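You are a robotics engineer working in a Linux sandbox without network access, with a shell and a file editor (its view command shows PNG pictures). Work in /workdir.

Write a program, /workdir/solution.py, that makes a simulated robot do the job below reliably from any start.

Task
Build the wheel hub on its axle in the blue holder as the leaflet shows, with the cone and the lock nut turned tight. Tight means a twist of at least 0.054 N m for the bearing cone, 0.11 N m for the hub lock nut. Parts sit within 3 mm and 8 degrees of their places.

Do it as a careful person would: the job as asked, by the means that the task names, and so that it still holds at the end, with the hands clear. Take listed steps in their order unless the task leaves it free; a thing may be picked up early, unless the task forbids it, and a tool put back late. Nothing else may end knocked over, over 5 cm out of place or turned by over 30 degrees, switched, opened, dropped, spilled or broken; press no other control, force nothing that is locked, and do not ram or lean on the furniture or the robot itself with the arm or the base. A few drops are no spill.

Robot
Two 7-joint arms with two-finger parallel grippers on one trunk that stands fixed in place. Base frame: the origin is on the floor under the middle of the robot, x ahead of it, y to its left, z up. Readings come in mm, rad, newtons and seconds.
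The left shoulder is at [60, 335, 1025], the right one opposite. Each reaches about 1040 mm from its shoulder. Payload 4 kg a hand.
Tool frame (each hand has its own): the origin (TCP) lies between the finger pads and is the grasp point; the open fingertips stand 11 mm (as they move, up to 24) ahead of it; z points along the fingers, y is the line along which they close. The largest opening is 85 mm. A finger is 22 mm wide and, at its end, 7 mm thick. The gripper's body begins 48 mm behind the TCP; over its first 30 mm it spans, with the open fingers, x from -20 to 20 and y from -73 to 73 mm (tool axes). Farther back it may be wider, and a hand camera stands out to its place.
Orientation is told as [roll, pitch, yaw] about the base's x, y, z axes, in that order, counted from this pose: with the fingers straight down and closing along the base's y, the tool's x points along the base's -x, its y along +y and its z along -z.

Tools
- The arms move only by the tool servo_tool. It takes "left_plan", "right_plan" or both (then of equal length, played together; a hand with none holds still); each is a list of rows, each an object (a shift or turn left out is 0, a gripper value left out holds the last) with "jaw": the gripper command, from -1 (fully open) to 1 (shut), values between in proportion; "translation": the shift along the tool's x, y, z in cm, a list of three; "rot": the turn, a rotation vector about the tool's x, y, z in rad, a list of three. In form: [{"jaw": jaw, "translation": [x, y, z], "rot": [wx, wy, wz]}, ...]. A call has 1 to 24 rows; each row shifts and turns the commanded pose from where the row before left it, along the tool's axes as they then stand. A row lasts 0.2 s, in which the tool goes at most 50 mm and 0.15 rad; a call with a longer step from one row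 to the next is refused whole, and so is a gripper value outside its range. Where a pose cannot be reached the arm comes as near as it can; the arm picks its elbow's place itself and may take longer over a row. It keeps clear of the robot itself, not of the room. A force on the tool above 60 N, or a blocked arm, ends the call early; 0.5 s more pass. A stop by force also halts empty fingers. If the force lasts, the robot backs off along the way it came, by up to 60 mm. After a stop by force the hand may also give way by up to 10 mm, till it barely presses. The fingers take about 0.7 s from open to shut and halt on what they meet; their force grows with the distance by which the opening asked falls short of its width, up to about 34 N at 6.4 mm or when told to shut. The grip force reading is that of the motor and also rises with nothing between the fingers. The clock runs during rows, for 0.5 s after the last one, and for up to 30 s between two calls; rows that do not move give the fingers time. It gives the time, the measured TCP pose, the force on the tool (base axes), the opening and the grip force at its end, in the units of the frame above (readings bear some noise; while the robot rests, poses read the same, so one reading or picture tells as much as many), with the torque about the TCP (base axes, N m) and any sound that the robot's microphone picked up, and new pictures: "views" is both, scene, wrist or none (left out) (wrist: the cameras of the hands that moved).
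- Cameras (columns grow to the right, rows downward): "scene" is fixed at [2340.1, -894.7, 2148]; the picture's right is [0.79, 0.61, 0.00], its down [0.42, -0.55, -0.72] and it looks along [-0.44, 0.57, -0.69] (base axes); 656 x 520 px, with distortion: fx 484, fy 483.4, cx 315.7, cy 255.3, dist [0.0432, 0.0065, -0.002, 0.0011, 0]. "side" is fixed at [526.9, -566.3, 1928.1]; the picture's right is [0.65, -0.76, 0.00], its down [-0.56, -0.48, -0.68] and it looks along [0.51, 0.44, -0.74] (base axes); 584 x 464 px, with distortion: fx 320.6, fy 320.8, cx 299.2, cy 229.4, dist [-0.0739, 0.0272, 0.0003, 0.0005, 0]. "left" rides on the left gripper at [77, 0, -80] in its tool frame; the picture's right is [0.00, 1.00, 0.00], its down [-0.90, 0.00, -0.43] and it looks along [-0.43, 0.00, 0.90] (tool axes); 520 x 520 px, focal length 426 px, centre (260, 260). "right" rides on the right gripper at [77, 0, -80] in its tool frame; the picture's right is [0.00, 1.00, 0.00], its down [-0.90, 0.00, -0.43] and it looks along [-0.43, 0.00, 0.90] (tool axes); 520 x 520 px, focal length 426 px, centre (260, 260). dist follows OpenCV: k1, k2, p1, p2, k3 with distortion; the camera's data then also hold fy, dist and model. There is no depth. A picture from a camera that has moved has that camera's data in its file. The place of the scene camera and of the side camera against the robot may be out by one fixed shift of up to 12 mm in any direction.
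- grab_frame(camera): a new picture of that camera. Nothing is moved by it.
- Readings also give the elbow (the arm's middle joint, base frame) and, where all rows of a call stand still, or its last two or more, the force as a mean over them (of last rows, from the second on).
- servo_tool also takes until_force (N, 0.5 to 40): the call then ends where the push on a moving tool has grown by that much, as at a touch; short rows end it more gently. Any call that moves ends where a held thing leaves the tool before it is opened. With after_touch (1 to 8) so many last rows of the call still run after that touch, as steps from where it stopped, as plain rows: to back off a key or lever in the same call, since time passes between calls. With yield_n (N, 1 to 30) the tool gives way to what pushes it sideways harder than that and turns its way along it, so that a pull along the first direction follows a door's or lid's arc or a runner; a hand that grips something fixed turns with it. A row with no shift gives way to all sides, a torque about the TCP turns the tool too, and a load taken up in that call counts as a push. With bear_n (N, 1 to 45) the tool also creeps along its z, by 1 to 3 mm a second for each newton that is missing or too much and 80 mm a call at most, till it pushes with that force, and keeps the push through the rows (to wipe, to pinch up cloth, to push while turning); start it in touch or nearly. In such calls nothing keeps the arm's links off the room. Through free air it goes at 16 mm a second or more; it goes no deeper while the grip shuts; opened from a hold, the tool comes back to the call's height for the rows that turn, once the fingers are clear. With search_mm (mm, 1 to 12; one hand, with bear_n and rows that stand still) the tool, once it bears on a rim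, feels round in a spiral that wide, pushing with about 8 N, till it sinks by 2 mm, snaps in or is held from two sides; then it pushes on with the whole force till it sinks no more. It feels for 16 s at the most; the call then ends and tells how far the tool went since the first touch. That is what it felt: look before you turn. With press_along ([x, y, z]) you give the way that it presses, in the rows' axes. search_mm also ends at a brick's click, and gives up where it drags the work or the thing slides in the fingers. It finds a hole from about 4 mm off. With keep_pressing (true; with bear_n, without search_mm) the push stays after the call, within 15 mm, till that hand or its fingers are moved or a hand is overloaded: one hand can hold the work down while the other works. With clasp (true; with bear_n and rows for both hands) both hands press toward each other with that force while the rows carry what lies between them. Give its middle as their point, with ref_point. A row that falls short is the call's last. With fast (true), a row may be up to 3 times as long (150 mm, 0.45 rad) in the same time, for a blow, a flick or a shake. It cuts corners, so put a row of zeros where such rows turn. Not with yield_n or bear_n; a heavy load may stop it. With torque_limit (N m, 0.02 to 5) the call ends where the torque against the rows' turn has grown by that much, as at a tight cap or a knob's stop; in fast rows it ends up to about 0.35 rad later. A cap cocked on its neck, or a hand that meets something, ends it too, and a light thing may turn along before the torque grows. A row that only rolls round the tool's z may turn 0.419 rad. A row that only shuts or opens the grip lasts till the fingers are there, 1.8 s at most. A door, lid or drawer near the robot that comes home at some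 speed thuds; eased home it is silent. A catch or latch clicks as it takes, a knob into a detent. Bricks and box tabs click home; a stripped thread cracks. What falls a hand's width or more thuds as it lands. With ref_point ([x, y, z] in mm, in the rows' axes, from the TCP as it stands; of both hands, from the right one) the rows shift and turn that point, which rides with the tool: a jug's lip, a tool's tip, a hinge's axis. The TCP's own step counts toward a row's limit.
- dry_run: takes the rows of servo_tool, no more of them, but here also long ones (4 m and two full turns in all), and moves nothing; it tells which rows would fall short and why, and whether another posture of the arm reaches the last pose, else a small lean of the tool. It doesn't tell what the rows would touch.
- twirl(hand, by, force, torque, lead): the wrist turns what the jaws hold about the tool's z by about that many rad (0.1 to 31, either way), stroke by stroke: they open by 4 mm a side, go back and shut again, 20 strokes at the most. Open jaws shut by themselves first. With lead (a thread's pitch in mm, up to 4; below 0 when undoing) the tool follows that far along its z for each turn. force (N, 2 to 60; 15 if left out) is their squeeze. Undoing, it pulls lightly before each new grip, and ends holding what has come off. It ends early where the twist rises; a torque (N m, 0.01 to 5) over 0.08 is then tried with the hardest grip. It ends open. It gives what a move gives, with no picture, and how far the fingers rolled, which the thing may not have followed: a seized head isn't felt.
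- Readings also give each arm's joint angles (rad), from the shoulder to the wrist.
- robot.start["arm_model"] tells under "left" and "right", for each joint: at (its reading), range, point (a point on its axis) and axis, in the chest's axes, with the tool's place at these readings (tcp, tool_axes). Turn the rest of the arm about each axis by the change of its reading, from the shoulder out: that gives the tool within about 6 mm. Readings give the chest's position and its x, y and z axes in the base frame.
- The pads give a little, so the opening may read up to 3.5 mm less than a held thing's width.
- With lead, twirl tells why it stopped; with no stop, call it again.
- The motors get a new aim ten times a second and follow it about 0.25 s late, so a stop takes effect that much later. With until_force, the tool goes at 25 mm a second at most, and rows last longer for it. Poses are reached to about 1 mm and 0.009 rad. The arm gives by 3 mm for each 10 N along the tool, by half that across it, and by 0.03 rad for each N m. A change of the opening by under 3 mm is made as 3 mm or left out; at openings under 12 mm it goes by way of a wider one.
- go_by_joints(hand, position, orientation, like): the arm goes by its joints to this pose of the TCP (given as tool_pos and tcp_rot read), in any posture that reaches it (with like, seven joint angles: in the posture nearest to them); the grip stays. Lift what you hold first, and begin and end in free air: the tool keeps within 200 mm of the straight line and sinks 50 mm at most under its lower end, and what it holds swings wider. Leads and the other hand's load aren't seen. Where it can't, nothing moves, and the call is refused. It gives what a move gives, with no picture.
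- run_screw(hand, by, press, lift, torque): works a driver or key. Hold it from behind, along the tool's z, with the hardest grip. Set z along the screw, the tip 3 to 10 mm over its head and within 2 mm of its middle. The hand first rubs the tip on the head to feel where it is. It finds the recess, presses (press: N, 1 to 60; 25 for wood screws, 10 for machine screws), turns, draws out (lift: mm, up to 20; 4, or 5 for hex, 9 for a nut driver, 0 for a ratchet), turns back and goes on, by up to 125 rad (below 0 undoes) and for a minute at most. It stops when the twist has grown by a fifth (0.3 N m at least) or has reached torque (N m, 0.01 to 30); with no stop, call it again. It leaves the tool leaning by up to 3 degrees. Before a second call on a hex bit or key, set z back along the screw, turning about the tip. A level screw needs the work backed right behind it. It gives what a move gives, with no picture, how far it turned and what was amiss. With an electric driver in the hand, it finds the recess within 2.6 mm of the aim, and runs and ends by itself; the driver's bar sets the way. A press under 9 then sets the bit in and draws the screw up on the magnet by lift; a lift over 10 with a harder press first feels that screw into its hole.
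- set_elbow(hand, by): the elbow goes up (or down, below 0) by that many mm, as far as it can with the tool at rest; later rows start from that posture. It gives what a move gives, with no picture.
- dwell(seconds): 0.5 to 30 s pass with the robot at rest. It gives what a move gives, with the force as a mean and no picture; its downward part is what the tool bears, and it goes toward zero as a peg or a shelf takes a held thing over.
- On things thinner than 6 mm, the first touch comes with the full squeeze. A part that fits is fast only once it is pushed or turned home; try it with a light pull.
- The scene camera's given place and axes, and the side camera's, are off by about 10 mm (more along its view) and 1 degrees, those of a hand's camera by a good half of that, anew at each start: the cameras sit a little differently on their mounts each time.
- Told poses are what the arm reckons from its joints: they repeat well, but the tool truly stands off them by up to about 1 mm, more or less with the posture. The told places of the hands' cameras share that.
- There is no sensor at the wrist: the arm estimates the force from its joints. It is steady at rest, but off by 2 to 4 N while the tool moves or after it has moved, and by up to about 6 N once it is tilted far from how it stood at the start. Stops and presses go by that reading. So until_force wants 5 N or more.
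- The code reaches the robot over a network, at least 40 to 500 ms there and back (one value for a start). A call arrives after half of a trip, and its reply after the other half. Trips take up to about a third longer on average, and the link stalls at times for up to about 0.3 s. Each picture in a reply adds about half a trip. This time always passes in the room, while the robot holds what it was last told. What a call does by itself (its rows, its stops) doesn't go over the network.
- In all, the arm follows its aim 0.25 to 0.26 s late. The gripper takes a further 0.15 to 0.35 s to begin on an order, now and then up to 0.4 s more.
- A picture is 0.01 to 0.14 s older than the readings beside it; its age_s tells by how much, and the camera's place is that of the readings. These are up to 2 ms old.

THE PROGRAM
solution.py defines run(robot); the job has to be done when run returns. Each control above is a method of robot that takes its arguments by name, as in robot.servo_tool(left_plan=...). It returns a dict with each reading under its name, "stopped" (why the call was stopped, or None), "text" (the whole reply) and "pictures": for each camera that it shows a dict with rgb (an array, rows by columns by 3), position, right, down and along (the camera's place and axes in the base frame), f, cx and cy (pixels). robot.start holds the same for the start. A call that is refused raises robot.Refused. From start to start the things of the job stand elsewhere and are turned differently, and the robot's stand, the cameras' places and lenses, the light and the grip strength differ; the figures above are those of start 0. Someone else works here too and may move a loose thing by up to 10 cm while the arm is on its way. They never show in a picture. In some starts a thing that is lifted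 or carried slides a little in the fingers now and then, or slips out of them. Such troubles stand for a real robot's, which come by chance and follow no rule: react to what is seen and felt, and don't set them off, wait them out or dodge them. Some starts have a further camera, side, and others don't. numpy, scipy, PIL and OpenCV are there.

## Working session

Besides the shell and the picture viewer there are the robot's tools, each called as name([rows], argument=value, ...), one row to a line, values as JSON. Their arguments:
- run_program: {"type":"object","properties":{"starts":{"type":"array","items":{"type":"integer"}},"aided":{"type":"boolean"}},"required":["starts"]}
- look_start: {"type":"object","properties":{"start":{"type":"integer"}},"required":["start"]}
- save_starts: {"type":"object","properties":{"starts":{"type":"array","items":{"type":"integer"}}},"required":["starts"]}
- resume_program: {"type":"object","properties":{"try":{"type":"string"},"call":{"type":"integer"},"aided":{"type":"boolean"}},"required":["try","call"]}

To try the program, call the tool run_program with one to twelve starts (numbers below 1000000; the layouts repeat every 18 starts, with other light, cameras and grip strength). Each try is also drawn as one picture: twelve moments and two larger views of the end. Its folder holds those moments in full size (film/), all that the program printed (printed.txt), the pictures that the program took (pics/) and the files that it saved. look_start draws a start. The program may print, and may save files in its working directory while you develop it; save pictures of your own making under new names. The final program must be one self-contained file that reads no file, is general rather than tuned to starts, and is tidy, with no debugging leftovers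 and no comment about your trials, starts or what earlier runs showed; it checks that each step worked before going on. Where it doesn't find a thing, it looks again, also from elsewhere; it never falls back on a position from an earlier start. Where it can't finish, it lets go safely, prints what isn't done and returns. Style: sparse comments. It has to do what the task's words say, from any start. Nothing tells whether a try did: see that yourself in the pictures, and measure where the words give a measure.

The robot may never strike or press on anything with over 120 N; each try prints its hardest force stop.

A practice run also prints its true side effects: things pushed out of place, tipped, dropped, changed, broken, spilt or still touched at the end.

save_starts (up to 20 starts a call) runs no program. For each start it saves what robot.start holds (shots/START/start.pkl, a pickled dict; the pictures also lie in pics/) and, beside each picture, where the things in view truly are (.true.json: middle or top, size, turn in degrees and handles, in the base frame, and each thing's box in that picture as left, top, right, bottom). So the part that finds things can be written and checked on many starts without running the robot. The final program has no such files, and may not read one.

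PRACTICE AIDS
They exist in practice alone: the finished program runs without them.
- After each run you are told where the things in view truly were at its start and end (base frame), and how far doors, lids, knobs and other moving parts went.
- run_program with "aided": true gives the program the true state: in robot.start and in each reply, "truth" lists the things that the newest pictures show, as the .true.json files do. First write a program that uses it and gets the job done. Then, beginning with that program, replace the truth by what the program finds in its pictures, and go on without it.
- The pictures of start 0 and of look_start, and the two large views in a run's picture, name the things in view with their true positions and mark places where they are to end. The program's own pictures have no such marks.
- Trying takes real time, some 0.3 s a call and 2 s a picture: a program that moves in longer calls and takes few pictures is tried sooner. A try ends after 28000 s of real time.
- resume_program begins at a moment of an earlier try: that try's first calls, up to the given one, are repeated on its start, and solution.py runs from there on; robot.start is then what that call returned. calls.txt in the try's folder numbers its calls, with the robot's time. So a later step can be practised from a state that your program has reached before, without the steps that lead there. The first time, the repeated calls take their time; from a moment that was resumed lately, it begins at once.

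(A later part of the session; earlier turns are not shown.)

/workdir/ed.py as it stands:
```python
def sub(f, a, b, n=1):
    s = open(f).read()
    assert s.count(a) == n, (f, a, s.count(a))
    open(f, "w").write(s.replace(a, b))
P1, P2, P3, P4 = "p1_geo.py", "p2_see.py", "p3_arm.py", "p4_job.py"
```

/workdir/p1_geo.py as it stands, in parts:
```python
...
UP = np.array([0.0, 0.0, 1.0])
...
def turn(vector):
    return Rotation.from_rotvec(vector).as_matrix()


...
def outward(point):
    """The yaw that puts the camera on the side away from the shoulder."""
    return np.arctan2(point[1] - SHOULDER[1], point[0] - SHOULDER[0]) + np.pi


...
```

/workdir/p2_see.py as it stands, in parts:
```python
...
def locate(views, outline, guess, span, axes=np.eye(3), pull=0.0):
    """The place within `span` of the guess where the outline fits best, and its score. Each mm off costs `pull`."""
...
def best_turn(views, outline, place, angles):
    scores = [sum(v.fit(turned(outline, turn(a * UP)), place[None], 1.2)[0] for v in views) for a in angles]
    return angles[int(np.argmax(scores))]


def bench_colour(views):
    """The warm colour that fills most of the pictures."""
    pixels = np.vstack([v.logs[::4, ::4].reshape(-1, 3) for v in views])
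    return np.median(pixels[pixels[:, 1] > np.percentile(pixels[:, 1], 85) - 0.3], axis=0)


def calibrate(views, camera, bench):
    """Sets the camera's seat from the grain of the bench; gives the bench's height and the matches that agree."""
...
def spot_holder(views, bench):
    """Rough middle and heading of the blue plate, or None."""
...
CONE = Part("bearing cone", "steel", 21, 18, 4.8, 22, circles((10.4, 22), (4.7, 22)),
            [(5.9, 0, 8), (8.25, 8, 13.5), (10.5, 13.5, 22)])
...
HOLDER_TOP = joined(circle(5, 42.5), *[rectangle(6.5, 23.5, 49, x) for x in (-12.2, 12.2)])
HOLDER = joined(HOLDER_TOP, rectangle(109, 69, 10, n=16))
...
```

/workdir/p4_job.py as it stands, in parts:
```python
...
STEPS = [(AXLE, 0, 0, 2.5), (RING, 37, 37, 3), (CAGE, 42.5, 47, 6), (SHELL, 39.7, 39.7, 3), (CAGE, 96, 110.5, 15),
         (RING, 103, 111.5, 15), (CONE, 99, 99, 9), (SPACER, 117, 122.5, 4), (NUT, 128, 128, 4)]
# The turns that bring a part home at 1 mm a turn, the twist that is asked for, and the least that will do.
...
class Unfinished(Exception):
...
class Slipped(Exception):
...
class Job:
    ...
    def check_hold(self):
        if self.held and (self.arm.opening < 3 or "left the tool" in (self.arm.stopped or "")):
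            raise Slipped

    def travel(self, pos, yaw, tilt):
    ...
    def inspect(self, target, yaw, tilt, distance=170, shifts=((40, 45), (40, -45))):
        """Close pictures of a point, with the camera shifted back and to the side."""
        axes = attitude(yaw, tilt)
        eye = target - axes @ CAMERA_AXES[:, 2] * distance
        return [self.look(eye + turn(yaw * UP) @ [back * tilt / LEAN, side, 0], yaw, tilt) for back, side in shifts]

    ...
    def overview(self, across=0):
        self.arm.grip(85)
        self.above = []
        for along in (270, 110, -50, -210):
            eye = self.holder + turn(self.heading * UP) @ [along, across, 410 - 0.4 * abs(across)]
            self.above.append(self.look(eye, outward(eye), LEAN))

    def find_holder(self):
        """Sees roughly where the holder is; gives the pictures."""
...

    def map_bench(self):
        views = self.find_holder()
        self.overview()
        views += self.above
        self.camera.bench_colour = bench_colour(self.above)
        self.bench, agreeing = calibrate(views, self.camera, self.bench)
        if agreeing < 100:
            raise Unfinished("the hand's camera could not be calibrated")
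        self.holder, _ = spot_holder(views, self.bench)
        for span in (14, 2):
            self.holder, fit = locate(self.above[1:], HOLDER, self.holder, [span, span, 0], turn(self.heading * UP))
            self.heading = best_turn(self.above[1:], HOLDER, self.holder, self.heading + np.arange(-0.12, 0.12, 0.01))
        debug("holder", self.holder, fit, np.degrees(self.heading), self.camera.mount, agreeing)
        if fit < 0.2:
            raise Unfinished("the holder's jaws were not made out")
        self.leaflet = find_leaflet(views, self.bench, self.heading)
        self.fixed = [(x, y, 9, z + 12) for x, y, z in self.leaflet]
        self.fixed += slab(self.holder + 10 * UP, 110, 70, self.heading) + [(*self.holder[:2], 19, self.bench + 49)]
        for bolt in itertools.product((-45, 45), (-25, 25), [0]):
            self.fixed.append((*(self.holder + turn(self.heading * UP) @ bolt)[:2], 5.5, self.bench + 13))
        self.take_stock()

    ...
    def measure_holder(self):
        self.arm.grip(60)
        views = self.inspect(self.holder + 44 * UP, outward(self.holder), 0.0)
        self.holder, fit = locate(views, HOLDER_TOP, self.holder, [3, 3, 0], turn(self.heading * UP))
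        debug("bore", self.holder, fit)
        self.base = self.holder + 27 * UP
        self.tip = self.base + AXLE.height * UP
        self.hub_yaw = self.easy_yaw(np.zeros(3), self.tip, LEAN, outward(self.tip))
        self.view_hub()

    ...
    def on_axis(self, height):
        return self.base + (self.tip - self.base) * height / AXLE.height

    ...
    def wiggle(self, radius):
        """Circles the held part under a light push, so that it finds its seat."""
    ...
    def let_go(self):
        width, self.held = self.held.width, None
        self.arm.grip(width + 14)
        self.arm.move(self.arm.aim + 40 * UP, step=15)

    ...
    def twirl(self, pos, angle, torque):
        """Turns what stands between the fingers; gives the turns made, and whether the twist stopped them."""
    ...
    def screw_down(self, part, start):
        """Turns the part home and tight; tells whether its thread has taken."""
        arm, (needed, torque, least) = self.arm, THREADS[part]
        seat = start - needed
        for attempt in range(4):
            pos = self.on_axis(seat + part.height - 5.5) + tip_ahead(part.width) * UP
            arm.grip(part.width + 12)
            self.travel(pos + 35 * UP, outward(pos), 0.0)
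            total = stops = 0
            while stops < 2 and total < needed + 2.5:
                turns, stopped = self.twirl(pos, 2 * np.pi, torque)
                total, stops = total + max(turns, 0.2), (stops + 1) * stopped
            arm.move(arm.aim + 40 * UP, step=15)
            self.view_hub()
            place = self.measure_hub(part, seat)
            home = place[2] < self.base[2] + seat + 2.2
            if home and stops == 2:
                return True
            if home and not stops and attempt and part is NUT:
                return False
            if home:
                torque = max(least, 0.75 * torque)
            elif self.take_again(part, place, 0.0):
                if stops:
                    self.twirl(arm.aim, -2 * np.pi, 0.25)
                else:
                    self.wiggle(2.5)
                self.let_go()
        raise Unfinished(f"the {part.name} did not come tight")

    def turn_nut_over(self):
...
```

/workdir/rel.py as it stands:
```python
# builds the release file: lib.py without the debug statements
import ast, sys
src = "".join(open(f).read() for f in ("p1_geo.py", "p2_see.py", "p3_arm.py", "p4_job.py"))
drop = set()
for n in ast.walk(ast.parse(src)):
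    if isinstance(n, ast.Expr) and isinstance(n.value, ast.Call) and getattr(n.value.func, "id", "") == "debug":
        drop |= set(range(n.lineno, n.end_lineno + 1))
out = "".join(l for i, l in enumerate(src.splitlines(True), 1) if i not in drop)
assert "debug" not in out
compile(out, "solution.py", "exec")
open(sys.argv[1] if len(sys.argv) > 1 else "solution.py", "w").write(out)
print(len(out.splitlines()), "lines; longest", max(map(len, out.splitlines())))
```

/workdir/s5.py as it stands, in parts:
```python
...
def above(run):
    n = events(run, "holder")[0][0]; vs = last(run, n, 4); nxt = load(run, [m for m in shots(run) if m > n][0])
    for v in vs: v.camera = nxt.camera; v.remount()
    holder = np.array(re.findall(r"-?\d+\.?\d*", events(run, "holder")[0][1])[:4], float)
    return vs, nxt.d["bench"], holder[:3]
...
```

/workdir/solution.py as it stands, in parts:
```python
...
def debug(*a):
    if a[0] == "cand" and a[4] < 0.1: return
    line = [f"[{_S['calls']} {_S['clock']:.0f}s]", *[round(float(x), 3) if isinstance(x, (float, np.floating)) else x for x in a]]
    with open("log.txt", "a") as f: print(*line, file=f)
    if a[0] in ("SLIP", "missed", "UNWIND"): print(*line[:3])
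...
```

```bash
cd /workdir && sed -n 280,410p p4_job.py
```

```text
        debug("bore", self.holder, fit)
        self.base = self.holder + 27 * UP
        self.tip = self.base + AXLE.height * UP
        self.hub_yaw = self.easy_yaw(np.zeros(3), self.tip, LEAN, outward(self.tip))
        self.view_hub()

    def view_hub(self):
        self.arm.grip(60)
        self.hub_views = self.inspect(self.base + 121 * UP, self.hub_yaw, LEAN, 185)

    def on_axis(self, height):
        return self.base + (self.tip - self.base) * height / AXLE.height

    def measure_hub(self, part, seat):
        """Measures the axle's tip anew, and gives the place of the part that came on last."""
        tip, fit = locate(self.hub_views, tip_outline, self.base + AXLE.height * UP, [3, 3, 6 if part is AXLE else 3])
        debug("tip", tip - self.base, fit)
        self.upright = fit > 0.28
        if self.upright:
            self.tip[:2] = tip[:2]
        place, fit = locate(self.hub_views, part.outline, self.on_axis(seat + 4), [3, 3, 8])
        debug("seen", part.name, place - self.on_axis(seat), fit)
        return place

    # Picking up

    def pinches(self, part, tilt):
        """Where the part may lie on the pads, in the tool's axes, and what each place costs. The best comes first."""
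        best = np.clip(-3 * tilt / LEAN, -4, 4), {AXLE: 12, SHELL: 11}.get(part, 5)
        across, depth = np.array(list(itertools.product((best[0], -7, 7, -9.6, 9.6), (best[1], 4, 3, 1.8, 1.2)))).T
        costs = (1.5 * abs(across - best[0]) + 2 * (best[1] - depth)
                 + 50 * ramp(np.minimum(depth, 11 - abs(across)), 3.5, 0))
        return np.c_[across, 0 * depth, tip_ahead(part.width) - depth], costs

    def plan_grip(self, item, tilt_costs, failed, flats=None):
        """The best grasp that leaves the part's axis square to the line along which the fingers close."""
        part, middle = item.part, item.middle
        tight, roomy = self.relief(2, item), self.relief(9, item)
        points = np.vstack([hand_points(part.width + gap) for gap in (0, 14)])
        yaws = outward(middle) + np.arange(-21, 22) * np.pi / 24
        if flats is not None:
            yaws = np.unique(np.round(yaws - wrap(yaws + np.pi / 2 - flats, np.pi / 3), 3))
        elif item.axis is not UP:
            yaws -= wrap(yaws[0] - np.arctan2(item.axis[1], item.axis[0]), np.pi / 24)
        grips = (100, 70, part.grip) if part is AXLE and item.axis[2] < 0.7 else (part.grip,)
        ways = []
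        for yaw, tilt, sign in itertools.product(yaws, PICKING_TILTS, (1, -1)[:1 + part.reversible]):
            ahead, aside, up = sign * item.axis @ turn(yaw * UP)
            cost = np.interp(wrap(tilt - np.arctan2(ahead, up)), *tilt_costs) + 400 * max(0, abs(aside) - 0.06)
            cost += strain(middle + (grips[0] - part.height / 2) * sign * item.axis + 35 * UP, yaw, tilt)
            cost += sum(90 * ramp(abs(wrap(yaw - other, np.pi)), 0.7, 0.2) for at, other in failed if apart(at, middle) < 4)
            ways += [(cost + 5 * i, yaw, tilt, sign, grip) for i, grip in enumerate(grips)]
        best = None
        for cost, yaw, tilt, sign, grip in sorted(ways):
            if best and cost > best.cost:
                break
            axes, axis = attitude(yaw, tilt), sign * item.axis
            for pinch, extra in zip(*self.pinches(part, tilt)):
                pos = middle + (grip - part.height / 2) * axis - axes @ pinch
                if not best or cost + extra < best.cost:
                    hand = pos + points @ axes.T
                    clash = tight.depth(hand)
                    extra += np.interp(clash, [-0.6, 3, 20, 100], [0, 80, 400, 800]) + 15 * ramp(roomy.depth(hand), 0, 20)
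                    if not best or cost + extra < best.cost:
                        best = Grasp(cost + extra, pos, yaw, tilt, axis, grip, clash)
        return best

    def fetch(self, part, tilt_costs):
        """Finds such a part and lifts it."""
        failed, mistaken, sweeps = [], [], itertools.cycle((0, -110, 90))
        for attempt in range(12):
            items = self.known(part)
            if not items or attempt == 0 and len(items) < self.wanted(part):
                items = self.search(part, next(sweeps), mistaken)
            if not items:
                continue
            grasp, item = min(((self.plan_grip(i, tilt_costs, failed), i) for i in items),
                              key=lambda way: way[0].cost - 200 * self.by_holder(way[1]))
            guess = item.middle
            views = self.close_look(item, grasp.yaw, grasp.tilt, mistaken)
            debug("close", part.name, item.middle, bool(views))
            flats = None
            if views and part is NUT and item.axis is UP:
                flats = best_turn(views, hexagon(17, 4), item.middle, np.arange(0, np.pi / 3, 0.03))
            grasp = views and self.plan_grip(item, tilt_costs, failed, flats)
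            if not grasp or grasp.clash > 20:
                self.loose.remove(item)
                mistaken = mistaken[-3:] + [guess] * self.upset
                continue
            debug("grip", grasp.cost, grasp.clash, grasp.yaw - outward(item.middle), grasp.tilt, grasp.axis,
                  grasp.grip, (item.middle + (grasp.grip - part.height / 2) * grasp.axis - grasp.pos) @ attitude(grasp.yaw, grasp.tilt))
            if part is AXLE:
                angles = self.heading + np.arange(-0.78, 0.78, 0.02)
                self.axle_flats = best_turn(views, rectangle(70, 70, -73), item.middle, angles)
            if self.take(item, grasp):
                return self.lift(item)
            failed.append((item.middle, grasp.yaw))
            self.upset = True
        raise Unfinished(f"the {part.name} could not be found or picked up")

    def take(self, item, grasp):
        """Comes down on the item and shuts the fingers; tells whether they hold it."""
        arm, part, (_, pos, yaw, tilt, axis, grip, _) = self.arm, item.part, grasp
        hover = pos + (part.below(-axis) - (grip - part.height / 2) * axis[2] + 22) * UP
        arm.grip(part.width + 14)
        if not self.travel(hover, yaw, tilt):
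            return False
        arm.settle(np.zeros(3), hover)
        arm.move(arm.aim + pos - hover, step=3, until_force=10)
        debug("down", arm.pos - pos, arm.stopped)
        if arm.pos[2] > pos[2] + 3 or not part.width - 4 < arm.grip(0) < part.width + 3:
            debug("missed", arm.opening)
            arm.grip(part.width + 14)
            arm.move(hover, step=10)
            return False
        axes = turn(yaw * UP) @ turn([0, np.arctan2(axis @ heading_vector(yaw), axis[2]), 0])
        self.held, self.part_axes, self.taken = part, arm.axes.T @ axes, grasp
        self.foot = arm.axes.T @ (item.middle + (grip - part.height / 2) * axis - grip * axes[:, 2] - arm.pos)
        debug("took", arm.opening)
        return True

    def take_again(self, part, foot, tilt):
        """Takes hold of a part that is on the axle, or of the axle in the holder."""
        pos = foot + part.grip * UP - attitude(self.hub_yaw, tilt) @ self.pinches(part, tilt)[0][0]
        return self.take(standing(part, foot), Grasp(0, pos, self.hub_yaw, tilt, UP, part.grip, 0))

    def lift(self, item):
        part, (x, y, z) = item.part, item.middle
        self.loose.remove(item)
        if item.axis is UP and z - part.height / 2 > self.bench + 14:
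            self.pegs += [(x, y, part.hole + 3, self.bench + 18), (x, y, part.hole - 1, self.bench + 24)]
```

```bash
cd /workdir && cat p1_geo.py p3_arm.py
```

```text
"""Builds the wheel hub on its axle with the left arm, guided by that hand's camera and by touch."""
import itertools
from collections import namedtuple
from contextlib import suppress

import cv2
import numpy as np
from scipy.optimize import least_squares
from scipy.spatial.transform import Rotation

UP = np.array([0.0, 0.0, 1.0])
SHOULDER = np.array([60.0, 335.0, 1025.0])
DOWN_POSE = np.diag([-1.0, 1.0, -1.0])
CAMERA_AT = np.array([77.0, 0.0, -80.0])
CAMERA_AXES = np.array([[0, -0.9031, -0.4295], [1, 0, 0], [0, -0.4295, 0.9031]])
# At this tilt the camera looks straight down, and the axle passes between it and the gripper's body.
LEAN = 0.47


# Geometry

def turn(vector):
    return Rotation.from_rotvec(vector).as_matrix()


def attitude(yaw, tilt):
    """Tool axes. A tilt above 0 swings the fingers toward the camera's side."""
    return turn([0, 0, yaw]) @ turn([0, tilt, 0]) @ DOWN_POSE


def outward(point):
    """The yaw that puts the camera on the side away from the shoulder."""
    return np.arctan2(point[1] - SHOULDER[1], point[0] - SHOULDER[0]) + np.pi


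def wrap(angle, period=2 * np.pi):
    return (angle + period / 2) % period - period / 2


def unit(v):
    return v / (np.linalg.norm(v, axis=-1, keepdims=True) + 1e-9)


def heading_vector(angle):
    return np.array([np.cos(angle), np.sin(angle), 0.0])


def apart(a, b):
    return np.linalg.norm((a - b)[..., :2], axis=-1)


def ramp(x, low, high):
    return np.clip((x - low) / (high - low), 0, 1)


def grid(span, step):
    axes = [np.arange(-round(s / step), round(s / step) + 1.0) * step for s in span]
    return np.stack(np.meshgrid(*axes, indexing="ij"), -1).reshape(-1, 3)


def tip_ahead(opening):
    return float(np.interp(opening, [0, 18, 32, 45, 65, 85], [23.8, 23.6, 22.8, 21.2, 17.0, 10.5]))


# An outline is a pair of arrays: points, and the direction of the edge at each.

def circle(radius, z, n=40):
    a = np.arange(n) * 2 * np.pi / n
    c, s = np.cos(a), np.sin(a)
    return np.c_[radius * c, radius * s, np.full(n, z)], np.c_[-s, c, 0 * c]


def joined(*outlines):
    return tuple(np.vstack(a) for a in zip(*outlines))


def circles(*sizes):
    return joined(*[circle(*size) for size in sizes])


def lines(*ends, n=8):
    ends = np.array(ends, float)
    points = [a + (b - a) * t for a, b in ends for t in (np.arange(n) + 0.5) / n]
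    return np.array(points), np.repeat([(b - a) / np.linalg.norm(b - a) for a, b in ends], n, axis=0)


def polygon(corners, n=8):
    return lines(*zip(corners, corners[1:] + corners[:1]), n=n)


def rectangle(length, width, z, x=0.0, n=8):
    return polygon([(x + a * length / 2, b * width / 2, z) for a, b in ((1, 1), (-1, 1), (-1, -1), (1, -1))], n)


def hexagon(across, z):
    return polygon([heading_vector((k + 0.5) * np.pi / 3) * across / np.sqrt(3) + z * UP for k in range(6)])


def flanks(toward, *spans):
    """The sides of upright cylinders (radius, bottom, top), as seen from the given direction."""
    side = heading_vector(np.arctan2(toward[1], toward[0]) + np.pi / 2)
    return lines(*[(s * r * side + low * UP, s * r * side + high * UP) for r, low, high in spans for s in (-1, 1)], n=12)


def turned(outline, axes):
    return tuple(a @ axes.T for a in outline)


# Moving

class Arm:
    """One arm. Its yaw is kept unwrapped, so that the last joint stays within its range."""

    def __init__(self, robot, side):
        self.robot, self.side = robot, side
        self.jaw = float(np.clip(1 - 2 * robot.start[side + "_opening"] / 85, -1, 1))
        self.note(robot.start)
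        self.resync()

    def note(self, reply):
        self.stopped = reply["stopped"]
        self.pos = np.array(reply[self.side + "_tool_pos"], float)
        self.axes = Rotation.from_euler("xyz", reply[self.side + "_tcp_rot"]).as_matrix() @ DOWN_POSE
        self.opening = reply[self.side + "_opening"]
        self.joints = reply[self.side + "_joint angles"]

    def resync(self):
        """Takes the measured pose as the commanded one."""
        self.aim, self.aim_axes = self.pos.copy(), self.axes.copy()
        _, self.tilt, yaw = Rotation.from_matrix(self.axes @ DOWN_POSE).as_euler("xyz")
        about = outward(self.pos) - self.joints[6] - self.joints[4] * np.cos(self.joints[5])
        self.yaw = about + wrap(yaw - about)

    def play(self, rows, **options):
        for i in range(0, len(rows), 24):
            self.note(self.robot.servo_tool(**{self.side + "_plan": rows[i:i + 24]}, **options))
            if self.stopped:
                break

    def follow(self, poses, step=40.0, **options):
        """Goes through the poses (position, yaw, tilt); tells whether it came to the last."""
        rows = []
        for pos, yaw, tilt in poses:
            askew = Rotation.from_matrix(attitude(self.yaw, self.tilt).T @ self.aim_axes).as_rotvec()
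            angle = np.hypot(yaw - self.yaw, tilt - self.tilt) + np.linalg.norm(askew)
            n = int(max(1, np.ceil(np.linalg.norm(pos - self.aim) / step), np.ceil(angle / 0.14)))
            axes = [attitude(self.yaw + (yaw - self.yaw) * t, self.tilt + (tilt - self.tilt) * t)
                    @ turn(askew * (1 - t)) for t in np.linspace(0, 1, n + 1)]
            rows += [{"jaw": self.jaw, "rot": Rotation.from_matrix(a.T @ b).as_rotvec().tolist(),
                      "translation": (a.T @ (pos - self.aim) / n / 10).tolist()} for a, b in zip(axes, axes[1:])]
            self.aim, self.aim_axes, self.yaw, self.tilt = np.array(pos, float), axes[-1], yaw, tilt
        self.play(rows + [{"jaw": self.jaw}] * (0 if options else 2), **options)
        askew = Rotation.from_matrix(self.axes.T @ self.aim_axes).magnitude()
        if self.stopped or np.linalg.norm(self.pos - self.aim) > 4 or askew > 0.06:
            self.resync()
            return False
        return True

    def move(self, pos, yaw=None, tilt=None, step=40.0, **options):
        pose = np.array(pos, float), self.yaw if yaw is None else yaw, self.tilt if tilt is None else tilt
        return self.follow([pose], step, **options)

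    def settle(self, where, goal):
        """Brings a point of the tool to its goal, against the arm's small sticking."""
        for _ in range(4):
            error = goal - self.pos - self.axes @ where
            if np.linalg.norm(error) < 0.45:
                break
            self.move(self.aim + error * (0.8 if np.linalg.norm(error) < 2 else 1), step=10)

    def wound_up(self):
        return abs(self.joints[2]) > 2.2 or abs(self.joints[4]) > 2.6 or abs(self.joints[0]) > 2.4

    def unwind(self, pos):
        """Goes by the joints to the plain posture with the fingers down at `pos`."""
        azimuth = outward(pos) - np.pi
        with suppress(self.robot.Refused):
            self.note(self.robot.go_by_joints(hand=self.side, position=pos.tolist(), orientation=[0, 0, wrap(outward(pos))],
                                              like=[-azimuth, 0.4, 0, 1.3, 0, 1.4, 0]))
        self.resync()

    def grip(self, opening):
        self.jaw = float(np.clip(1 - 2 * opening / 85, -1, 1))
        self.play([{"jaw": self.jaw}] * 3)
        return self.opening


def hand_points(opening):
    """Points on the fingers, the gripper, its camera and the wrist, in the tool's axes."""
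    half, tip = opening / 2, tip_ahead(opening)
    boxes = [((-11, 11), (half, half + 7.5), (tip - 20, tip), 4),
             ((-11, 11), (half, half + 13), (tip - 40, tip - 20), 7),
             ((-19, 19), (half - 5, min(half + 33, 73)), (tip - 62, tip - 40), 10),
             ((-20, 20), (0, 62 + half / 4), (-95, -48), 14),
             ((-57, 40), (0, 45), (-320, -80), 25),
             ((40, 103), (0, 17), (-130, -72), 15),
             ((40, 82), (0, 46), (-175, -140), 20)]
    points = np.vstack([list(itertools.product(*[np.linspace(a, b, int((b - a) / step) + 2) for a, b in sides]))
                        for *sides, step in boxes])
    return np.vstack([points, points * [1, -1, 1]])


def wrist_at(pos, yaw, tilt):
    """The place of the wrist, from the shoulder."""
    return pos - 310 * attitude(yaw, tilt)[:, 2] - SHOULDER


def strain(pos, yaw, tilt):
    """How awkward a pose is for the left arm: 0 is easy, 100 is out of reach."""
    wrist = wrist_at(pos, yaw, tilt)
    reach = np.linalg.norm(wrist)
    slope = np.arcsin(wrist[2] / reach) - np.arccos(np.clip((reach ** 2 - 78200) / (629 * reach), -1, 1))
    forearm = np.cos(slope) * heading_vector(np.arctan2(wrist[1], wrist[0])) + np.sin(slope) * UP
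    bend = np.arccos(forearm @ attitude(yaw, tilt)[:, 2])
    spin = abs(yaw - outward(pos))
    return (100 * (ramp(reach, 712, 738) + ramp(reach, 285, 245) + ramp(bend, 1.9, 2.05) + ramp(spin, 2.5, 3.0))
            + 15 * ramp(bend, 0.4, 0.1) + 2 * spin + max(0, reach - 738))


class Relief:
    """A height map of the bench, made of upright cylinders (x, y, radius, top) widened by a margin."""

    def __init__(self, cylinders, bench, margin):
        self.bench, self.corner = bench, np.array([-300.0, -800.0])
        self.heights = np.full((2200, 1800), bench, np.float32)
        for x, y, radius, top in sorted(cylinders, key=lambda c: c[3]):
            middle = np.round(([x, y] - self.corner) * 16).astype(int)
            cv2.circle(self.heights, middle.tolist(), int((radius + margin) * 16), float(top), -1, shift=4)

    def under(self, points):
        column, row = np.round(points[:, :2] - self.corner).astype(int).T
        return self.heights[np.clip(row, 0, 2199), np.clip(column, 0, 1799)]

    def depth(self, points):
        """How deep the points reach into what stands there; below 0 if they are clear of it."""
        return (self.under(points) - points[:, 2]).max()
```

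```bash
cd /workdir && cat p2_see.py
```

```text
# Seeing

COLOURS = {
    "any": lambda light, warm, green: 1,
    "steel": lambda light, warm, green: ramp(warm, -0.08, -0.2) * ramp(cv2.erode(warm, None), -0.8, -0.6),
    "paper": lambda light, warm, green: COLOURS["steel"](light, warm, green) * ramp(light, -0.6, -0.4),
    "black": lambda light, warm, green: ramp(light, -0.4, -1.0) * ramp(warm, 0.3, 0.1),
    "iron": lambda light, warm, green: np.maximum(COLOURS["steel"](light, warm, green) * ramp(light, 0.1, -0.2),
                                                  COLOURS["black"](light, warm, green)),
    "orange": lambda light, warm, green: ramp(warm, 0.18, 0.32) * ramp(green, 0.02, -0.03),
    "brass": lambda light, warm, green: ramp(warm, 0.2, 0.4) * ramp(green, 0.08, 0.15),
    "wood": lambda light, warm, green: ramp(warm, -0.14, -0.08) * ramp(green, 0.02, 0.04),
    "bench": lambda light, warm, green: ramp(warm, -0.14, -0.08) * ramp(warm, 0.28, 0.2),
    "bare": lambda light, warm, green: ramp(np.abs(warm), 0.14, 0.07) * ramp(green, 0.04, 0.02)}


class Camera:
    """What is learnt about the hand's camera: its true seat, and the colour it gives the bench."""

    def __init__(self):
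        self.mount = np.zeros(6)
        self.bench_colour = None


class View:
    def __init__(self, picture, camera, opening):
        self.rgb, self.camera, self.opening = picture["rgb"], camera, opening
        self.f, self.centre = picture["f"], np.array([picture["cx"], picture["cy"]], float)
        self.told_at = np.array(picture["position"], float)
        self.told_axes = np.array([picture["right"], picture["down"], picture["along"]], float).T
        self.tool_axes = Rotation.from_matrix(self.told_axes @ CAMERA_AXES.T).as_matrix()
        self.tcp = self.told_at - self.tool_axes @ CAMERA_AT
        r, g, b = np.moveaxis(np.log(self.rgb.astype(np.float32) + 12), -1, 0)
        self.logs = np.dstack([(r + 2 * g + b) / 4, r - b, g - (r + b) / 2])
        self.cache = {}
        self.remount()
        self.clear = self.unhidden()

    def remount(self):
        self.at = self.told_at + self.told_axes @ self.camera.mount[:3]
        self.axes = self.told_axes @ turn(self.camera.mount[3:])

    def project(self, points):
        q = (points - self.at) @ self.axes
        return self.centre + self.f * q[..., :2] / np.maximum(q[..., 2:], 1e-3)

    def on_plane(self, pixels, z):
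        xy = (np.asarray(pixels, float) - self.centre) / self.f
        rays = np.concatenate([xy, np.ones_like(xy[..., :1])], -1) @ self.axes.T
        return self.at + rays * (z - self.at[2]) / rays[..., 2:]

    def gradients(self, blur):
        if blur not in self.cache:
            image = cv2.GaussianBlur(self.logs * np.float32([1, 1.5, 2]), (0, 0), blur)
            self.cache[blur] = [cv2.Sobel(image, -1, i, 1 - i, scale=np.hypot(blur, 1) * 2.5 / 8) for i in (1, 0)]
        return self.cache[blur]

    def unhidden(self):
        """1 where the fingers do not hide the scene."""
        mask = np.ones(self.rgb.shape[:2], np.uint8)
        half, tip = self.opening / 2, tip_ahead(self.opening)
        for side in (-1, 1):
            for x, outer, near, far in ((12, half + 9, tip + 1, tip - 40), (20, half + 32, tip - 40, -60)):
                corners = np.array(list(itertools.product((-x, x), (side * half, side * outer), (near, far))))
                pixels = self.project(self.tcp + corners @ self.tool_axes.T)
                cv2.fillConvexPoly(mask, cv2.convexHull(pixels.astype(np.int32)), 0)
        return mask

    def tint(self, colour):
        """How well each pixel has the named colour, judged against that of the bench; 0 on the fingers."""
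        if colour.startswith("not "):
            return self.clear - self.tint(colour[4:])
        if colour not in self.cache:
            channels = np.moveaxis(cv2.GaussianBlur(self.logs, (0, 0), 0.7) - self.camera.bench_colour, -1, 0)
            self.cache[colour] = np.float32(COLOURS[colour](*channels) * self.clear)
        return self.cache[colour]

    def shade(self, colour, points):
        return sample(self.tint(colour), self.project(points))

    def share(self, colour, places, points):
        return self.shade(colour, places[:, None] + points).mean(1)

    def looks(self, points):
        """Colour and graininess at each point, for comparing pictures taken at different times."""
        soft = cv2.GaussianBlur(self.logs, (0, 0), 2.5)
        grain = np.abs(cv2.GaussianBlur(self.logs[..., 0], (0, 0), 0.8) - soft[..., 0])
        image = np.dstack([soft - np.median(soft, axis=(0, 1)), 5 * cv2.GaussianBlur(grain, (0, 0), 2.5)])
        return sample(image, self.project(points))

    def edges(self, points, tangents, blur):
        """Edge strength at the points, across the tangents, from 0 to 1."""
        pixels = self.project(points)
        t = unit(self.project(points + 0.2 * tangents) - pixels)
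        gx, gy = (sample(g, pixels) for g in self.gradients(blur))
        across = np.linalg.norm(gx * t[..., 1:] - gy * t[..., :1], axis=-1)
        along = np.linalg.norm(gx * t[..., :1] + gy * t[..., 1:], axis=-1)
        strength = np.maximum(across - along, 0)
        return strength / (strength + 0.3)

    def fit(self, outline, places, blur):
        return self.edges(places[:, None] + outline[0], outline[1], blur).mean(1)


def sample(image, pixels):
    flat = np.clip(pixels.reshape(-1, 2), -9, 9999).astype(np.float32)
    block = np.resize(flat, (-(-len(flat) // 1024), 1024, 2))
    values = cv2.remap(image, block, None, cv2.INTER_LINEAR)
    return values.reshape((-1,) + image.shape[2:])[:len(flat)].reshape(pixels.shape[:-1] + image.shape[2:])


def locate(views, outline, guess, span, axes=np.eye(3), pull=0.0):
    """The place within `span` of the guess where the outline fits best, and its score. Each mm off costs `pull`."""
    place, span = np.array(guess, float), np.array(span, float)
    outlines = [turned(outline((v.at - place) @ axes) if callable(outline) else outline, axes) for v in views]
    for step, blur in ((1.2, 1.8), (0.5, 1.0), (0.15, 0.8)):
        places = place + grid(span, step) @ axes.T
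        score = np.mean([v.fit(o, places, blur) for v, o in zip(views, outlines)], axis=0)
        score -= pull * np.linalg.norm(places - guess, axis=1)
        place, span = places[score.argmax()], (span > 0) * step * 1.2
    return place, score.max()


def best_turn(views, outline, place, angles):
    scores = [sum(v.fit(turned(outline, turn(a * UP)), place[None], 1.2)[0] for v in views) for a in angles]
    return angles[int(np.argmax(scores))]


def bench_colour(views):
    """The warm colour that fills most of the pictures."""
    pixels = np.vstack([v.logs[::4, ::4].reshape(-1, 3) for v in views])
    return np.median(pixels[pixels[:, 1] > np.percentile(pixels[:, 1], 85) - 0.3], axis=0)


def calibrate(views, camera, bench):
    """Sets the camera's seat from the grain of the bench; gives the bench's height and the matches that agree."""
    sift, features = cv2.SIFT_create(contrastThreshold=0.004), []
    for v in views:
        grey, bare = cv2.cvtColor(v.rgb, cv2.COLOR_RGB2GRAY), np.uint8(cv2.blur(v.tint("bare"), (11, 11)) > 0.6)
        features.append(sift.compute(grey, sorted(sift.detect(grey, bare), key=lambda key: -key.response)[:1500]))
    pairs = []
    for (a, (keys_a, codes_a)), (b, (keys_b, codes_b)) in itertools.combinations(zip(views, features), 2):
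        if min(len(keys_a), len(keys_b)) > 2:
            good = [m for m, n in cv2.BFMatcher().knnMatch(codes_a, codes_b, k=2) if m.distance < 0.75 * n.distance]
            pixels = np.reshape([keys_a[m.queryIdx].pt + keys_b[m.trainIdx].pt for m in good], (-1, 4)) - 0.25
            pairs.append((a, pixels[:, :2], b, pixels[:, 2:]))

    def gaps(x):
        camera.mount = x[:6]
        for v in views:
            v.remount()
        return np.vstack([(a.on_plane(p, x[6]) - b.on_plane(q, x[6]))[:, :2] for a, p, b, q in pairs])

    x, unit = np.r_[camera.mount, bench], np.array([5, 5, 5, 0.01, 0.01, 0.01, 10])
    for limit in (30, 5, 1.5):
        near = np.linalg.norm(gaps(x), axis=1) < limit
        x = least_squares(lambda y: np.r_[gaps(y)[near].ravel(), 0.1 * (y / unit)[:6]], x,
                          loss="cauchy", f_scale=limit / 4, x_scale=unit).x
    return x[6], int((np.linalg.norm(gaps(x), axis=1) < 1).sum())


def spot_holder(views, bench):
    """Rough middle and heading of the blue plate, or None."""
    found = []
    for v in views:
        warm = cv2.GaussianBlur(v.logs[..., 1], (0, 0), 1) - bench_colour([v])[1]
        blue = cv2.morphologyEx(np.uint8(warm < -0.72), cv2.MORPH_CLOSE, np.ones((3, 3)))
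        for contour in cv2.findContours(blue, cv2.RETR_EXTERNAL, cv2.CHAIN_APPROX_SIMPLE)[0]:
            hull = cv2.convexHull(contour)
            flat = np.float32(v.on_plane(hull[:, 0], bench + 10)[:, :2])
            if 3000 < cv2.contourArea(flat) < 13000:
                inside = cv2.fillConvexPoly(np.zeros_like(blue), hull, 1)
                around = np.median(warm[cv2.dilate(inside, np.ones((17, 17))) > inside])
                middle, (a, b), angle = cv2.minAreaRect(flat)
                misfit = abs(max(a, b) - 110) + abs(min(a, b) - 70)
                if around > -0.2:
                    score = blue[inside > 0].mean() - misfit / 100
                    found.append((score, np.r_[middle, bench], np.radians(angle + 90 * (a < b))))
    return max(found, key=lambda f: f[0])[1:] if found else None


def find_boards(views, middle):
    """The (middle, length, width, heading) of each wooden board round about the given point of their level."""
    places = grid([420, 420, 0], 2) + middle
    wood = sum(v.shade("wood", places) for v in views) / (sum(v.shade("any", places) for v in views) + 0.1)
    wood = cv2.morphologyEx(np.uint8(cv2.blur(wood.reshape(421, 421).T, (3, 3)) > 0.5), cv2.MORPH_OPEN, np.ones((5, 5)))
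    boxes = [cv2.minAreaRect(c * 2) for c in cv2.findContours(wood, cv2.RETR_EXTERNAL, cv2.CHAIN_APPROX_SIMPLE)[0]
             if cv2.contourArea(c * 2) > 2000]
    return [(places[0] + [x, y, 0], a + 2, b + 2, np.radians(angle)) for (x, y), (a, b), angle in boxes]


def find_leaflet(views, bench, heading):
    """Points on the tent-shaped leaflet, which stands along the bench, fitted from one of the paper's corners."""
    corners = []
    for v in views:
        paper = cv2.morphologyEx(np.uint8(v.tint("paper") > 0.5), cv2.MORPH_OPEN, np.ones((3, 3)))
        beside = cv2.blur(v.tint("bench"), (25, 25), borderType=cv2.BORDER_CONSTANT)
        for contour in cv2.findContours(paper, cv2.RETR_EXTERNAL, cv2.CHAIN_APPROX_SIMPLE)[0]:
            if cv2.contourArea(contour) > 1500:
                pixels = cv2.approxPolyDP(cv2.convexHull(contour), 12, True)[:, 0]
                corners += [v.on_plane(p, bench) for p in pixels if beside[p[1], p[0]] > 0.55]
    rim = lines(*[((x, y, 0), end) for y in (0, 193) for x, end in
                  ((0, (210, y, 0)), (210, (420, y, 0)), (0, (0, 96.5, 265)), (420, (420, 96.5, 265)))])
    x, y, _ = grid([210, 96, 0], 12).T
    faces = np.c_[x + 210, y + 96.5, 265 - np.abs(y) * 265 / 96.5]
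    inner = faces[(np.abs(x) < 195) & (faces[:, 2] > 10)][::5]
    best, points, corners = 0.0, np.zeros((0, 3)), np.array(corners)
    for yaw, ends, sides in itertools.product(np.arange(-0.6, 0.6, 0.025) if len(corners) else [], (-1, 1), (-1, 1)):
        axes = turn((heading + yaw) * UP) * [ends, sides, 1]
        score = sum(v.fit(turned(rim, axes), corners, 1.8) + 0.3 * v.share("paper", corners, inner @ axes.T)
                    - 2 * v.share("bench", corners, inner @ axes.T) for v in views)
        if score.max() > best:
            best, points = score.max(), faces @ axes.T + corners[score.argmax()]
    return points


# The parts. Heights count from a part's foot.

class Part:
    """A turned part, made of cylinders (radius, bottom, top). It is `width` wide at the height `grip`, where
    the fingers take it. From above it shows its `outline`, and its colour at the height `face`."""

    def __init__(self, name, colour, width, grip, hole, face, outline, cylinders):
        self.name, self.colour, self.outline = name, colour, outline
        self.width, self.grip, self.hole = width, grip, hole
        self.radius, self.height = max(c[0] for c in cylinders), cylinders[0][1] + cylinders[-1][2]
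        self.cylinders = np.array(cylinders) - [0, self.height / 2, self.height / 2]
        self.reversible = [c[0] for c in cylinders] == [c[0] for c in cylinders[::-1]]
        self.face = circles(*[(hole + (width / 2 - hole) * t, face, 12) for t in (0.35, 0.7)])[0]
        self.rims, self.tangents = self.skin(0, 2.5)
        self.inside, self.around = self.skin(-1.2, 6)[0], self.skin(2.5, 5)[0]
        rays = [np.array([np.sin(a), 0, np.cos(a)]) for a in np.linspace(0, np.pi, 37)]
        steps = np.arange(0.5, 60, 0.5)[:, None]
        self.shown = np.array([self.misses(self.rims, steps * ray, -0.3) for ray in rays])
        self.beside = np.array([self.misses(self.around, np.r_[steps, -steps] * ray, 1.5) for ray in rays])

    def skin(self, grown, spacing):
        """The rims and flanks about the part's middle, for an eye on the side of +x."""
        rims = [(r + grown, z) for r, low, high in self.cylinders for z in (low - grown, high + grown)]
        rims += [(self.hole - grown, s * (self.cylinders[-1, 2] + min(grown, 0))) for s in (-1, 1) if self.hole]
        sides = [lines(((0, s * (r + grown), low), (0, s * (r + grown), high)), n=int((high - low) / spacing) + 1)
                 for r, low, high in self.cylinders for s in (-1, 1)]
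        return joined(*sides, *[circle(r, z, int(min(r, 14) * 6 / spacing) + 2) for r, z in rims])

    def misses(self, points, steps, grown):
        x, y, z = np.moveaxis(points[:, None] + steps, -1, 0)
        r = np.hypot(x, y)
        hits = [(r < radius + grown) & (z > low - grown) & (z < high + grown) for radius, low, high in self.cylinders]
        return ~(np.any(hits, 0) & (r >= self.hole - grown)).any(1)

    def rims_from(self, toward):
        shown = self.shown[round(np.arccos(unit(toward)[2]) * 36 / np.pi)]
        outline = self.rims[shown] + self.height / 2 * UP, self.tangents[shown]
        return turned(outline, turn(np.arctan2(toward[1], toward[0]) * UP))

    def below(self, axes):
        """How far the part reaches under its middle."""
        (r, low, high), up = self.cylinders.T, axes[..., 2:]
        return (r * np.sqrt(np.maximum(1 - up ** 2, 0)) - np.minimum(low * up, high * up)).max(-1)

    def likeness(self, view, middles, axes, blur):
        """How well the colour and, given a blur, the edges in the picture fit each pose."""
        toward = unit(view.at - middles)
        side = unit(np.cross(axes, toward))
        frames = np.stack([np.cross(side, axes), side, axes], 1)
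        polar = np.round(np.arccos((axes * toward).sum(1)) * 36 / np.pi).astype(int)
        inside = view.shade(self.colour, middles[:, None] + self.inside @ frames)
        around = 1 - view.shade("not " + self.colour, middles[:, None] + self.around @ frames)
        halves = [inside[:, side * self.inside[:, 2] >= 0].mean(1) for side in (-1, 1)]
        score = np.minimum(*halves) - 1.3 * np.average(around, 1, self.beside[polar])
        if blur:
            edges = view.edges(middles[:, None] + self.rims @ frames, self.tangents @ frames, blur)
            score += 2 * np.average(edges, 1, self.shown[polar])
        return score


def axle_outline(toward):
    return joined(circles((4.3, 146), (10.5, 37), (10.5, 28.5)), flanks(toward, (4, 55, 93), (4.4, 98, 144)))


def tip_outline(toward):
    return joined(circle(4.3, 0), flanks(toward, (4.4, -15, -1)))


AXLE = Part("axle", "iron", 9, 131, 0, 146, axle_outline,
            [(4.3, 0, 17), (9.2, 17, 28.5), (10.5, 28.5, 37), (8.25, 37, 42.5), (6.2, 42.5, 50.5), (4.3, 50.5, 146)])
RING = Part("dust ring", "orange", 32, 2.5, 8.5, 5, circles((16, 5), (8.5, 5)), [(16, 0, 5)])
CAGE = Part("ball cage", "steel", 28, 3.5, 7, 4, circles((14, 4), (7, 4)), [(14, 1.25, 5.75)])
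SHELL = Part("hub shell", "steel", 56, 55.5, 6.5, 57, circles((28, 57, 80), (6.6, 56), (18.5, 66)),
             [(19, 0, 9), (28, 9, 12), (13.5, 12, 54), (28, 54, 57), (19, 57, 66)])
CONE = Part("bearing cone", "steel", 21, 18, 4.8, 22, circles((10.4, 22), (4.7, 22)),
            [(5.9, 0, 8), (8.25, 8, 13.5), (10.5, 13.5, 22)])
SPACER = Part("brass spacer", "brass", 18, 2.5, 4.9, 5, circles((8.8, 5), (4.9, 5)), [(8.8, 0, 5)])
NUT = Part("lock nut", "steel", 17.4, 4, 4.9, 8, circles((8.9, 8), (4.8, 8)), [(9.1, 0, 8)])
LEAST_LIKENESS = {AXLE: 0.8, RING: 1.4, CAGE: 1.0, SHELL: 0.8, CONE: 1.05, SPACER: 1.4, NUT: 1.0}
SHAFT = np.arange(30, 140, 12)[:, None] * UP
HOLDER_TOP = joined(circle(5, 42.5), *[rectangle(6.5, 23.5, 49, x) for x in (-12.2, 12.2)])
HOLDER = joined(HOLDER_TOP, rectangle(109, 69, 10, n=16))
# Parts stand on the bench, on a board or plate, or on a peg.
LEVELS = np.array([0.0, 10.0, 18.0])


def find_standing(views, part, middle, span, bench):
    """The places of such parts that stand upright within `span` of the middle, the surest first."""
    inside = SHAFT if part is AXLE else part.face
    around = circle(26, 0, 16)[0] if part is AXLE else circle(part.radius * 1.15 + 2.5, part.face[0, 2], 16)[0]

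    def shade(view, places):
        if part is AXLE:
            return view.share(part.colour, places, inside) * view.share("wood", places, around)
        share = view.share(part.colour, places, inside) - view.share(part.colour, places, around)
        if part in (CONE, NUT):
            deep = view.share("black", places, circles((0.5, part.height, 2), (2.5, part.height, 6))[0])
            share *= 1 - 0.6 * np.abs(deep - (part is CONE))
        return share

    step = max(2.5, part.width / 7)
    heights = [9] if span > 200 else LEVELS
    places = np.vstack([grid([span, span, 0], step) + [*middle[:2], bench + z] for z in heights])
    seen = np.array([v.share("any", places, inside[::3]) > 0.7 for v in views])
    rough, found = sum(shade(v, places) * s for v, s in zip(views, seen)) / (seen.sum(0) + 0.3), []
    while rough.max() > 0.2 and len(found) < 6:
        best = rough.argmax()
        rough[apart(places, places[best]) < max(15, part.width * 0.75)] = 0
        seeing = list(itertools.compress(views, seen[:, best]))
        place, fit = locate(seeing, part.outline, places[best], [step, step, 9 * (len(seeing) > 1)])
        found.append((fit * np.mean([shade(v, place[None])[0] for v in seeing]), place))
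        debug("cand", part.name, place, fit, found[-1][0], len(seeing))
    found.sort(key=lambda f: -f[0])
    return [place for score, place in found if score > (0.13 if part is AXLE else 0.22)]


def find_anyhow(views, part, middle, span, ground):
    """The score, middle and axis of the likeliest such part on the `ground` near the middle, however it lies."""
    rng, size = np.random.default_rng(0), max(part.radius, part.height / 2)

    def mean(score, middles):
        seen = [v.shade("any", middles) for v in views]
        return sum(w * score(v) for w, v in zip(seen, views) if w.any()) / (sum(seen) + 0.3)

    def sunk(middles, axes):
        lowest = np.maximum(ground.bench + part.below(axes), ground.under(middles) + min(part.grip, part.width / 2.5))
        return lowest - 2 - middles[:, 2]

    def judge(middles, axes, blur):
        unsteady = ramp(middles[:, 2] - ground.under(middles), 35, 80) * (axes[:, 2] < 0.99)
        return (mean(lambda v: part.likeness(v, middles, axes, blur), middles) - unsteady
                - 0.1 * np.maximum(sunk(middles, axes), 0))

    spots = np.vstack([grid([span, span, 0], 4) + [*middle[:2], ground.bench + z] for z in (5, 20, 35)])
    disc, halo = circles((part.width * 0.4, 0, 8), (part.width * 0.25, 0, 4))[0], circle(part.width * 0.75 + 6, 0, 12)[0]
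    odds = mean(lambda v: v.share(part.colour, spots, disc) - 1.3 + 1.3 * v.share("not " + part.colour, spots, halo), spots)
    odds = np.maximum(odds * (ground.under(spots) < spots[:, 2]), 0.01) ** 3
    axes = unit(rng.normal(size=(60000, 3)))
    axes[::8] = UP
    middles = spots[rng.choice(len(spots), len(axes), p=odds / odds.sum())] + rng.uniform(-1, 1, axes.shape) * [2, 2, 6]
    middles += axes * rng.uniform(-1, 1, (len(axes), 1)) * max(0, part.height / 2 - part.radius)
    resting = np.argsort(np.abs(sunk(middles, axes) + 11) > 12, kind="stable")[:6000]
    middles, axes = middles[resting], axes[resting]
    scores = judge(middles, axes, 0)
    for step, keep in zip(np.geomspace(3, 0.2, 16), np.geomspace(80, 3, 16).astype(int)):
        best = np.argsort(-scores)[:keep]
        noise = rng.normal(size=(2, keep, 30, 3)) * step * (np.arange(30) > 0)[:, None]
        middles, axes = middles[best, None] + noise[0], unit(axes[best, None] + noise[1] / size)
        scores = judge(middles.reshape(-1, 3), axes.reshape(-1, 3), 1.8 if step > 0.6 else 1.0).reshape(keep, 30)
        best = np.arange(keep), scores.argmax(1)
        scores, middles, axes = scores[best], middles[best], axes[best]
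    return max(zip(scores, middles, axes), key=lambda found: found[0])
```

```bash
cd /workdir && mkdir -p old/v40 && cp p1_geo.py p2_see.py p3_arm.py p4_job.py old/v40/ && python3 - <<'EOF'
from ed import *
sub(P4, "(CONE, 99, 99, 9)", "(CONE, 99, 99, 11)")
sub(P4, "while stops < 2 and total < needed + 2.5:", "while stops < 2 and total < needed + 3:")
sub(P2, """    x, unit = np.r_[camera.mount, bench], np.array([5, 5, 5, 0.01, 0.01, 0.01, 10])""",
        """    x, scale = np.r_[camera.mount, bench], np.array([5, 5, 5, 0.01, 0.01, 0.01, 10])""")
sub(P2, """0.1 * (y / unit)[:6]], x,
                          loss="cauchy", f_scale=limit / 4, x_scale=unit).x""",
        """0.1 * (y / scale)[:6]], x,
                          loss="cauchy", f_scale=limit / 4, x_scale=scale).x""")
sub(P4, '''    def map_bench(self):
        views = self.find_holder()
        self.overview()
        views += self.above
        self.camera.bench_colour = bench_colour(self.above)
        self.bench, agreeing = calibrate(views, self.camera, self.bench)
        if agreeing < 100:
            raise Unfinished("the hand's camera could not be calibrated")
        self.holder, _ = spot_holder(views, self.bench)
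        for span in (14, 2):
            self.holder, fit = locate(self.above[1:], HOLDER, self.holder, [span, span, 0], turn(self.heading * UP))
            self.heading = best_turn(self.above[1:], HOLDER, self.holder, self.heading + np.arange(-0.12, 0.12, 0.01))
        debug("holder", self.holder, fit, np.degrees(self.heading), self.camera.mount, agreeing)
        if fit < 0.2:
            raise Unfinished("the holder's jaws were not made out")
''', '''    def fit_holder(self, views):
        """Calibrates the camera and fits the holder's outline; tells whether both came out well."""
        self.camera.bench_colour = bench_colour(self.above)
        bench, agreeing = calibrate(views, self.camera, self.bench)
        if agreeing < 100:
            return False
        self.bench, (self.holder, _) = bench, spot_holder(views, bench)
        for span in (14, 2):
            self.holder, fit = locate(self.above[1:], HOLDER, self.holder, [span, span, 0], turn(self.heading * UP))
            self.heading = best_turn(self.above[1:], HOLDER, self.holder, self.heading + np.arange(-0.12, 0.12, 0.01))
        debug("holder", self.holder, fit, np.degrees(self.heading), self.camera.mount, agreeing)
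        return fit > 0.2

    def map_bench(self):
        views = self.find_holder()
        for across in (0, -60, 60):
            self.overview(across)
            views += self.above
            if self.fit_holder(views):
                break
        else:
            raise Unfinished("the holder could not be measured")
''')
sub(P4, '''        views = self.inspect(self.holder + 44 * UP, outward(self.holder), 0.0)
        self.holder, fit = locate(views, HOLDER_TOP, self.holder, [3, 3, 0], turn(self.heading * UP))
        debug("bore", self.holder, fit)
        self.base = self.holder + 27 * UP
''', '''        for spin in (0, 0.8, -0.8):
            views = self.inspect(self.holder + 44 * UP, outward(self.holder) + spin, 0.0)
            place, fit = locate(views, HOLDER_TOP, self.holder, [3, 3, 0], turn(self.heading * UP))
            debug("bore", place, fit)
            if fit > 0.2:
                break
        else:
            raise Unfinished("the holder's bore was not made out")
        self.holder, self.base = place, place + 27 * UP
''')
sub(P4, '''        place, fit = locate(self.hub_views, part.outline, self.on_axis(seat + 4), [3, 3, 8])
        debug("seen", part.name, place - self.on_axis(seat), fit)
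        return place
''', '''        debug("seen", part.name, *(lambda p, f: (p - self.on_axis(seat), f))(*locate(self.hub_views, part.outline, self.on_axis(seat + 4), [3, 3, 8])))
        return locate(self.hub_views, part.outline, self.on_axis(seat + 4), [3, 3, 8])[0]
''')
sub(P4, '''                if stops:
                    self.twirl(arm.aim, -2 * np.pi, 0.25)
                else:
                    self.wiggle(2.5)
                self.let_go()
''', '''                if stops:
                    self.twirl(arm.aim, -2 * np.pi, 0.25)
                else:
                    with suppress(Slipped):
                        self.wiggle(2.5)
                self.let_go()
''')
sub(P4, "            raise Slipped\n", "            raise Slipped(f\"the {self.held.name} slipped\")\n")
EOF
grep -n "needed + 3" p4_job.py; python3 rel.py && python3 -m pyflakes solution.py 2>/dev/null; python3 -c "import solution"; cp solution.py old/rel_v41.py; awk 'length>124' solution.py | wc -l
```

```text
655:            while stops < 2 and total < needed + 3:
1308 lines; longest 128
3
```

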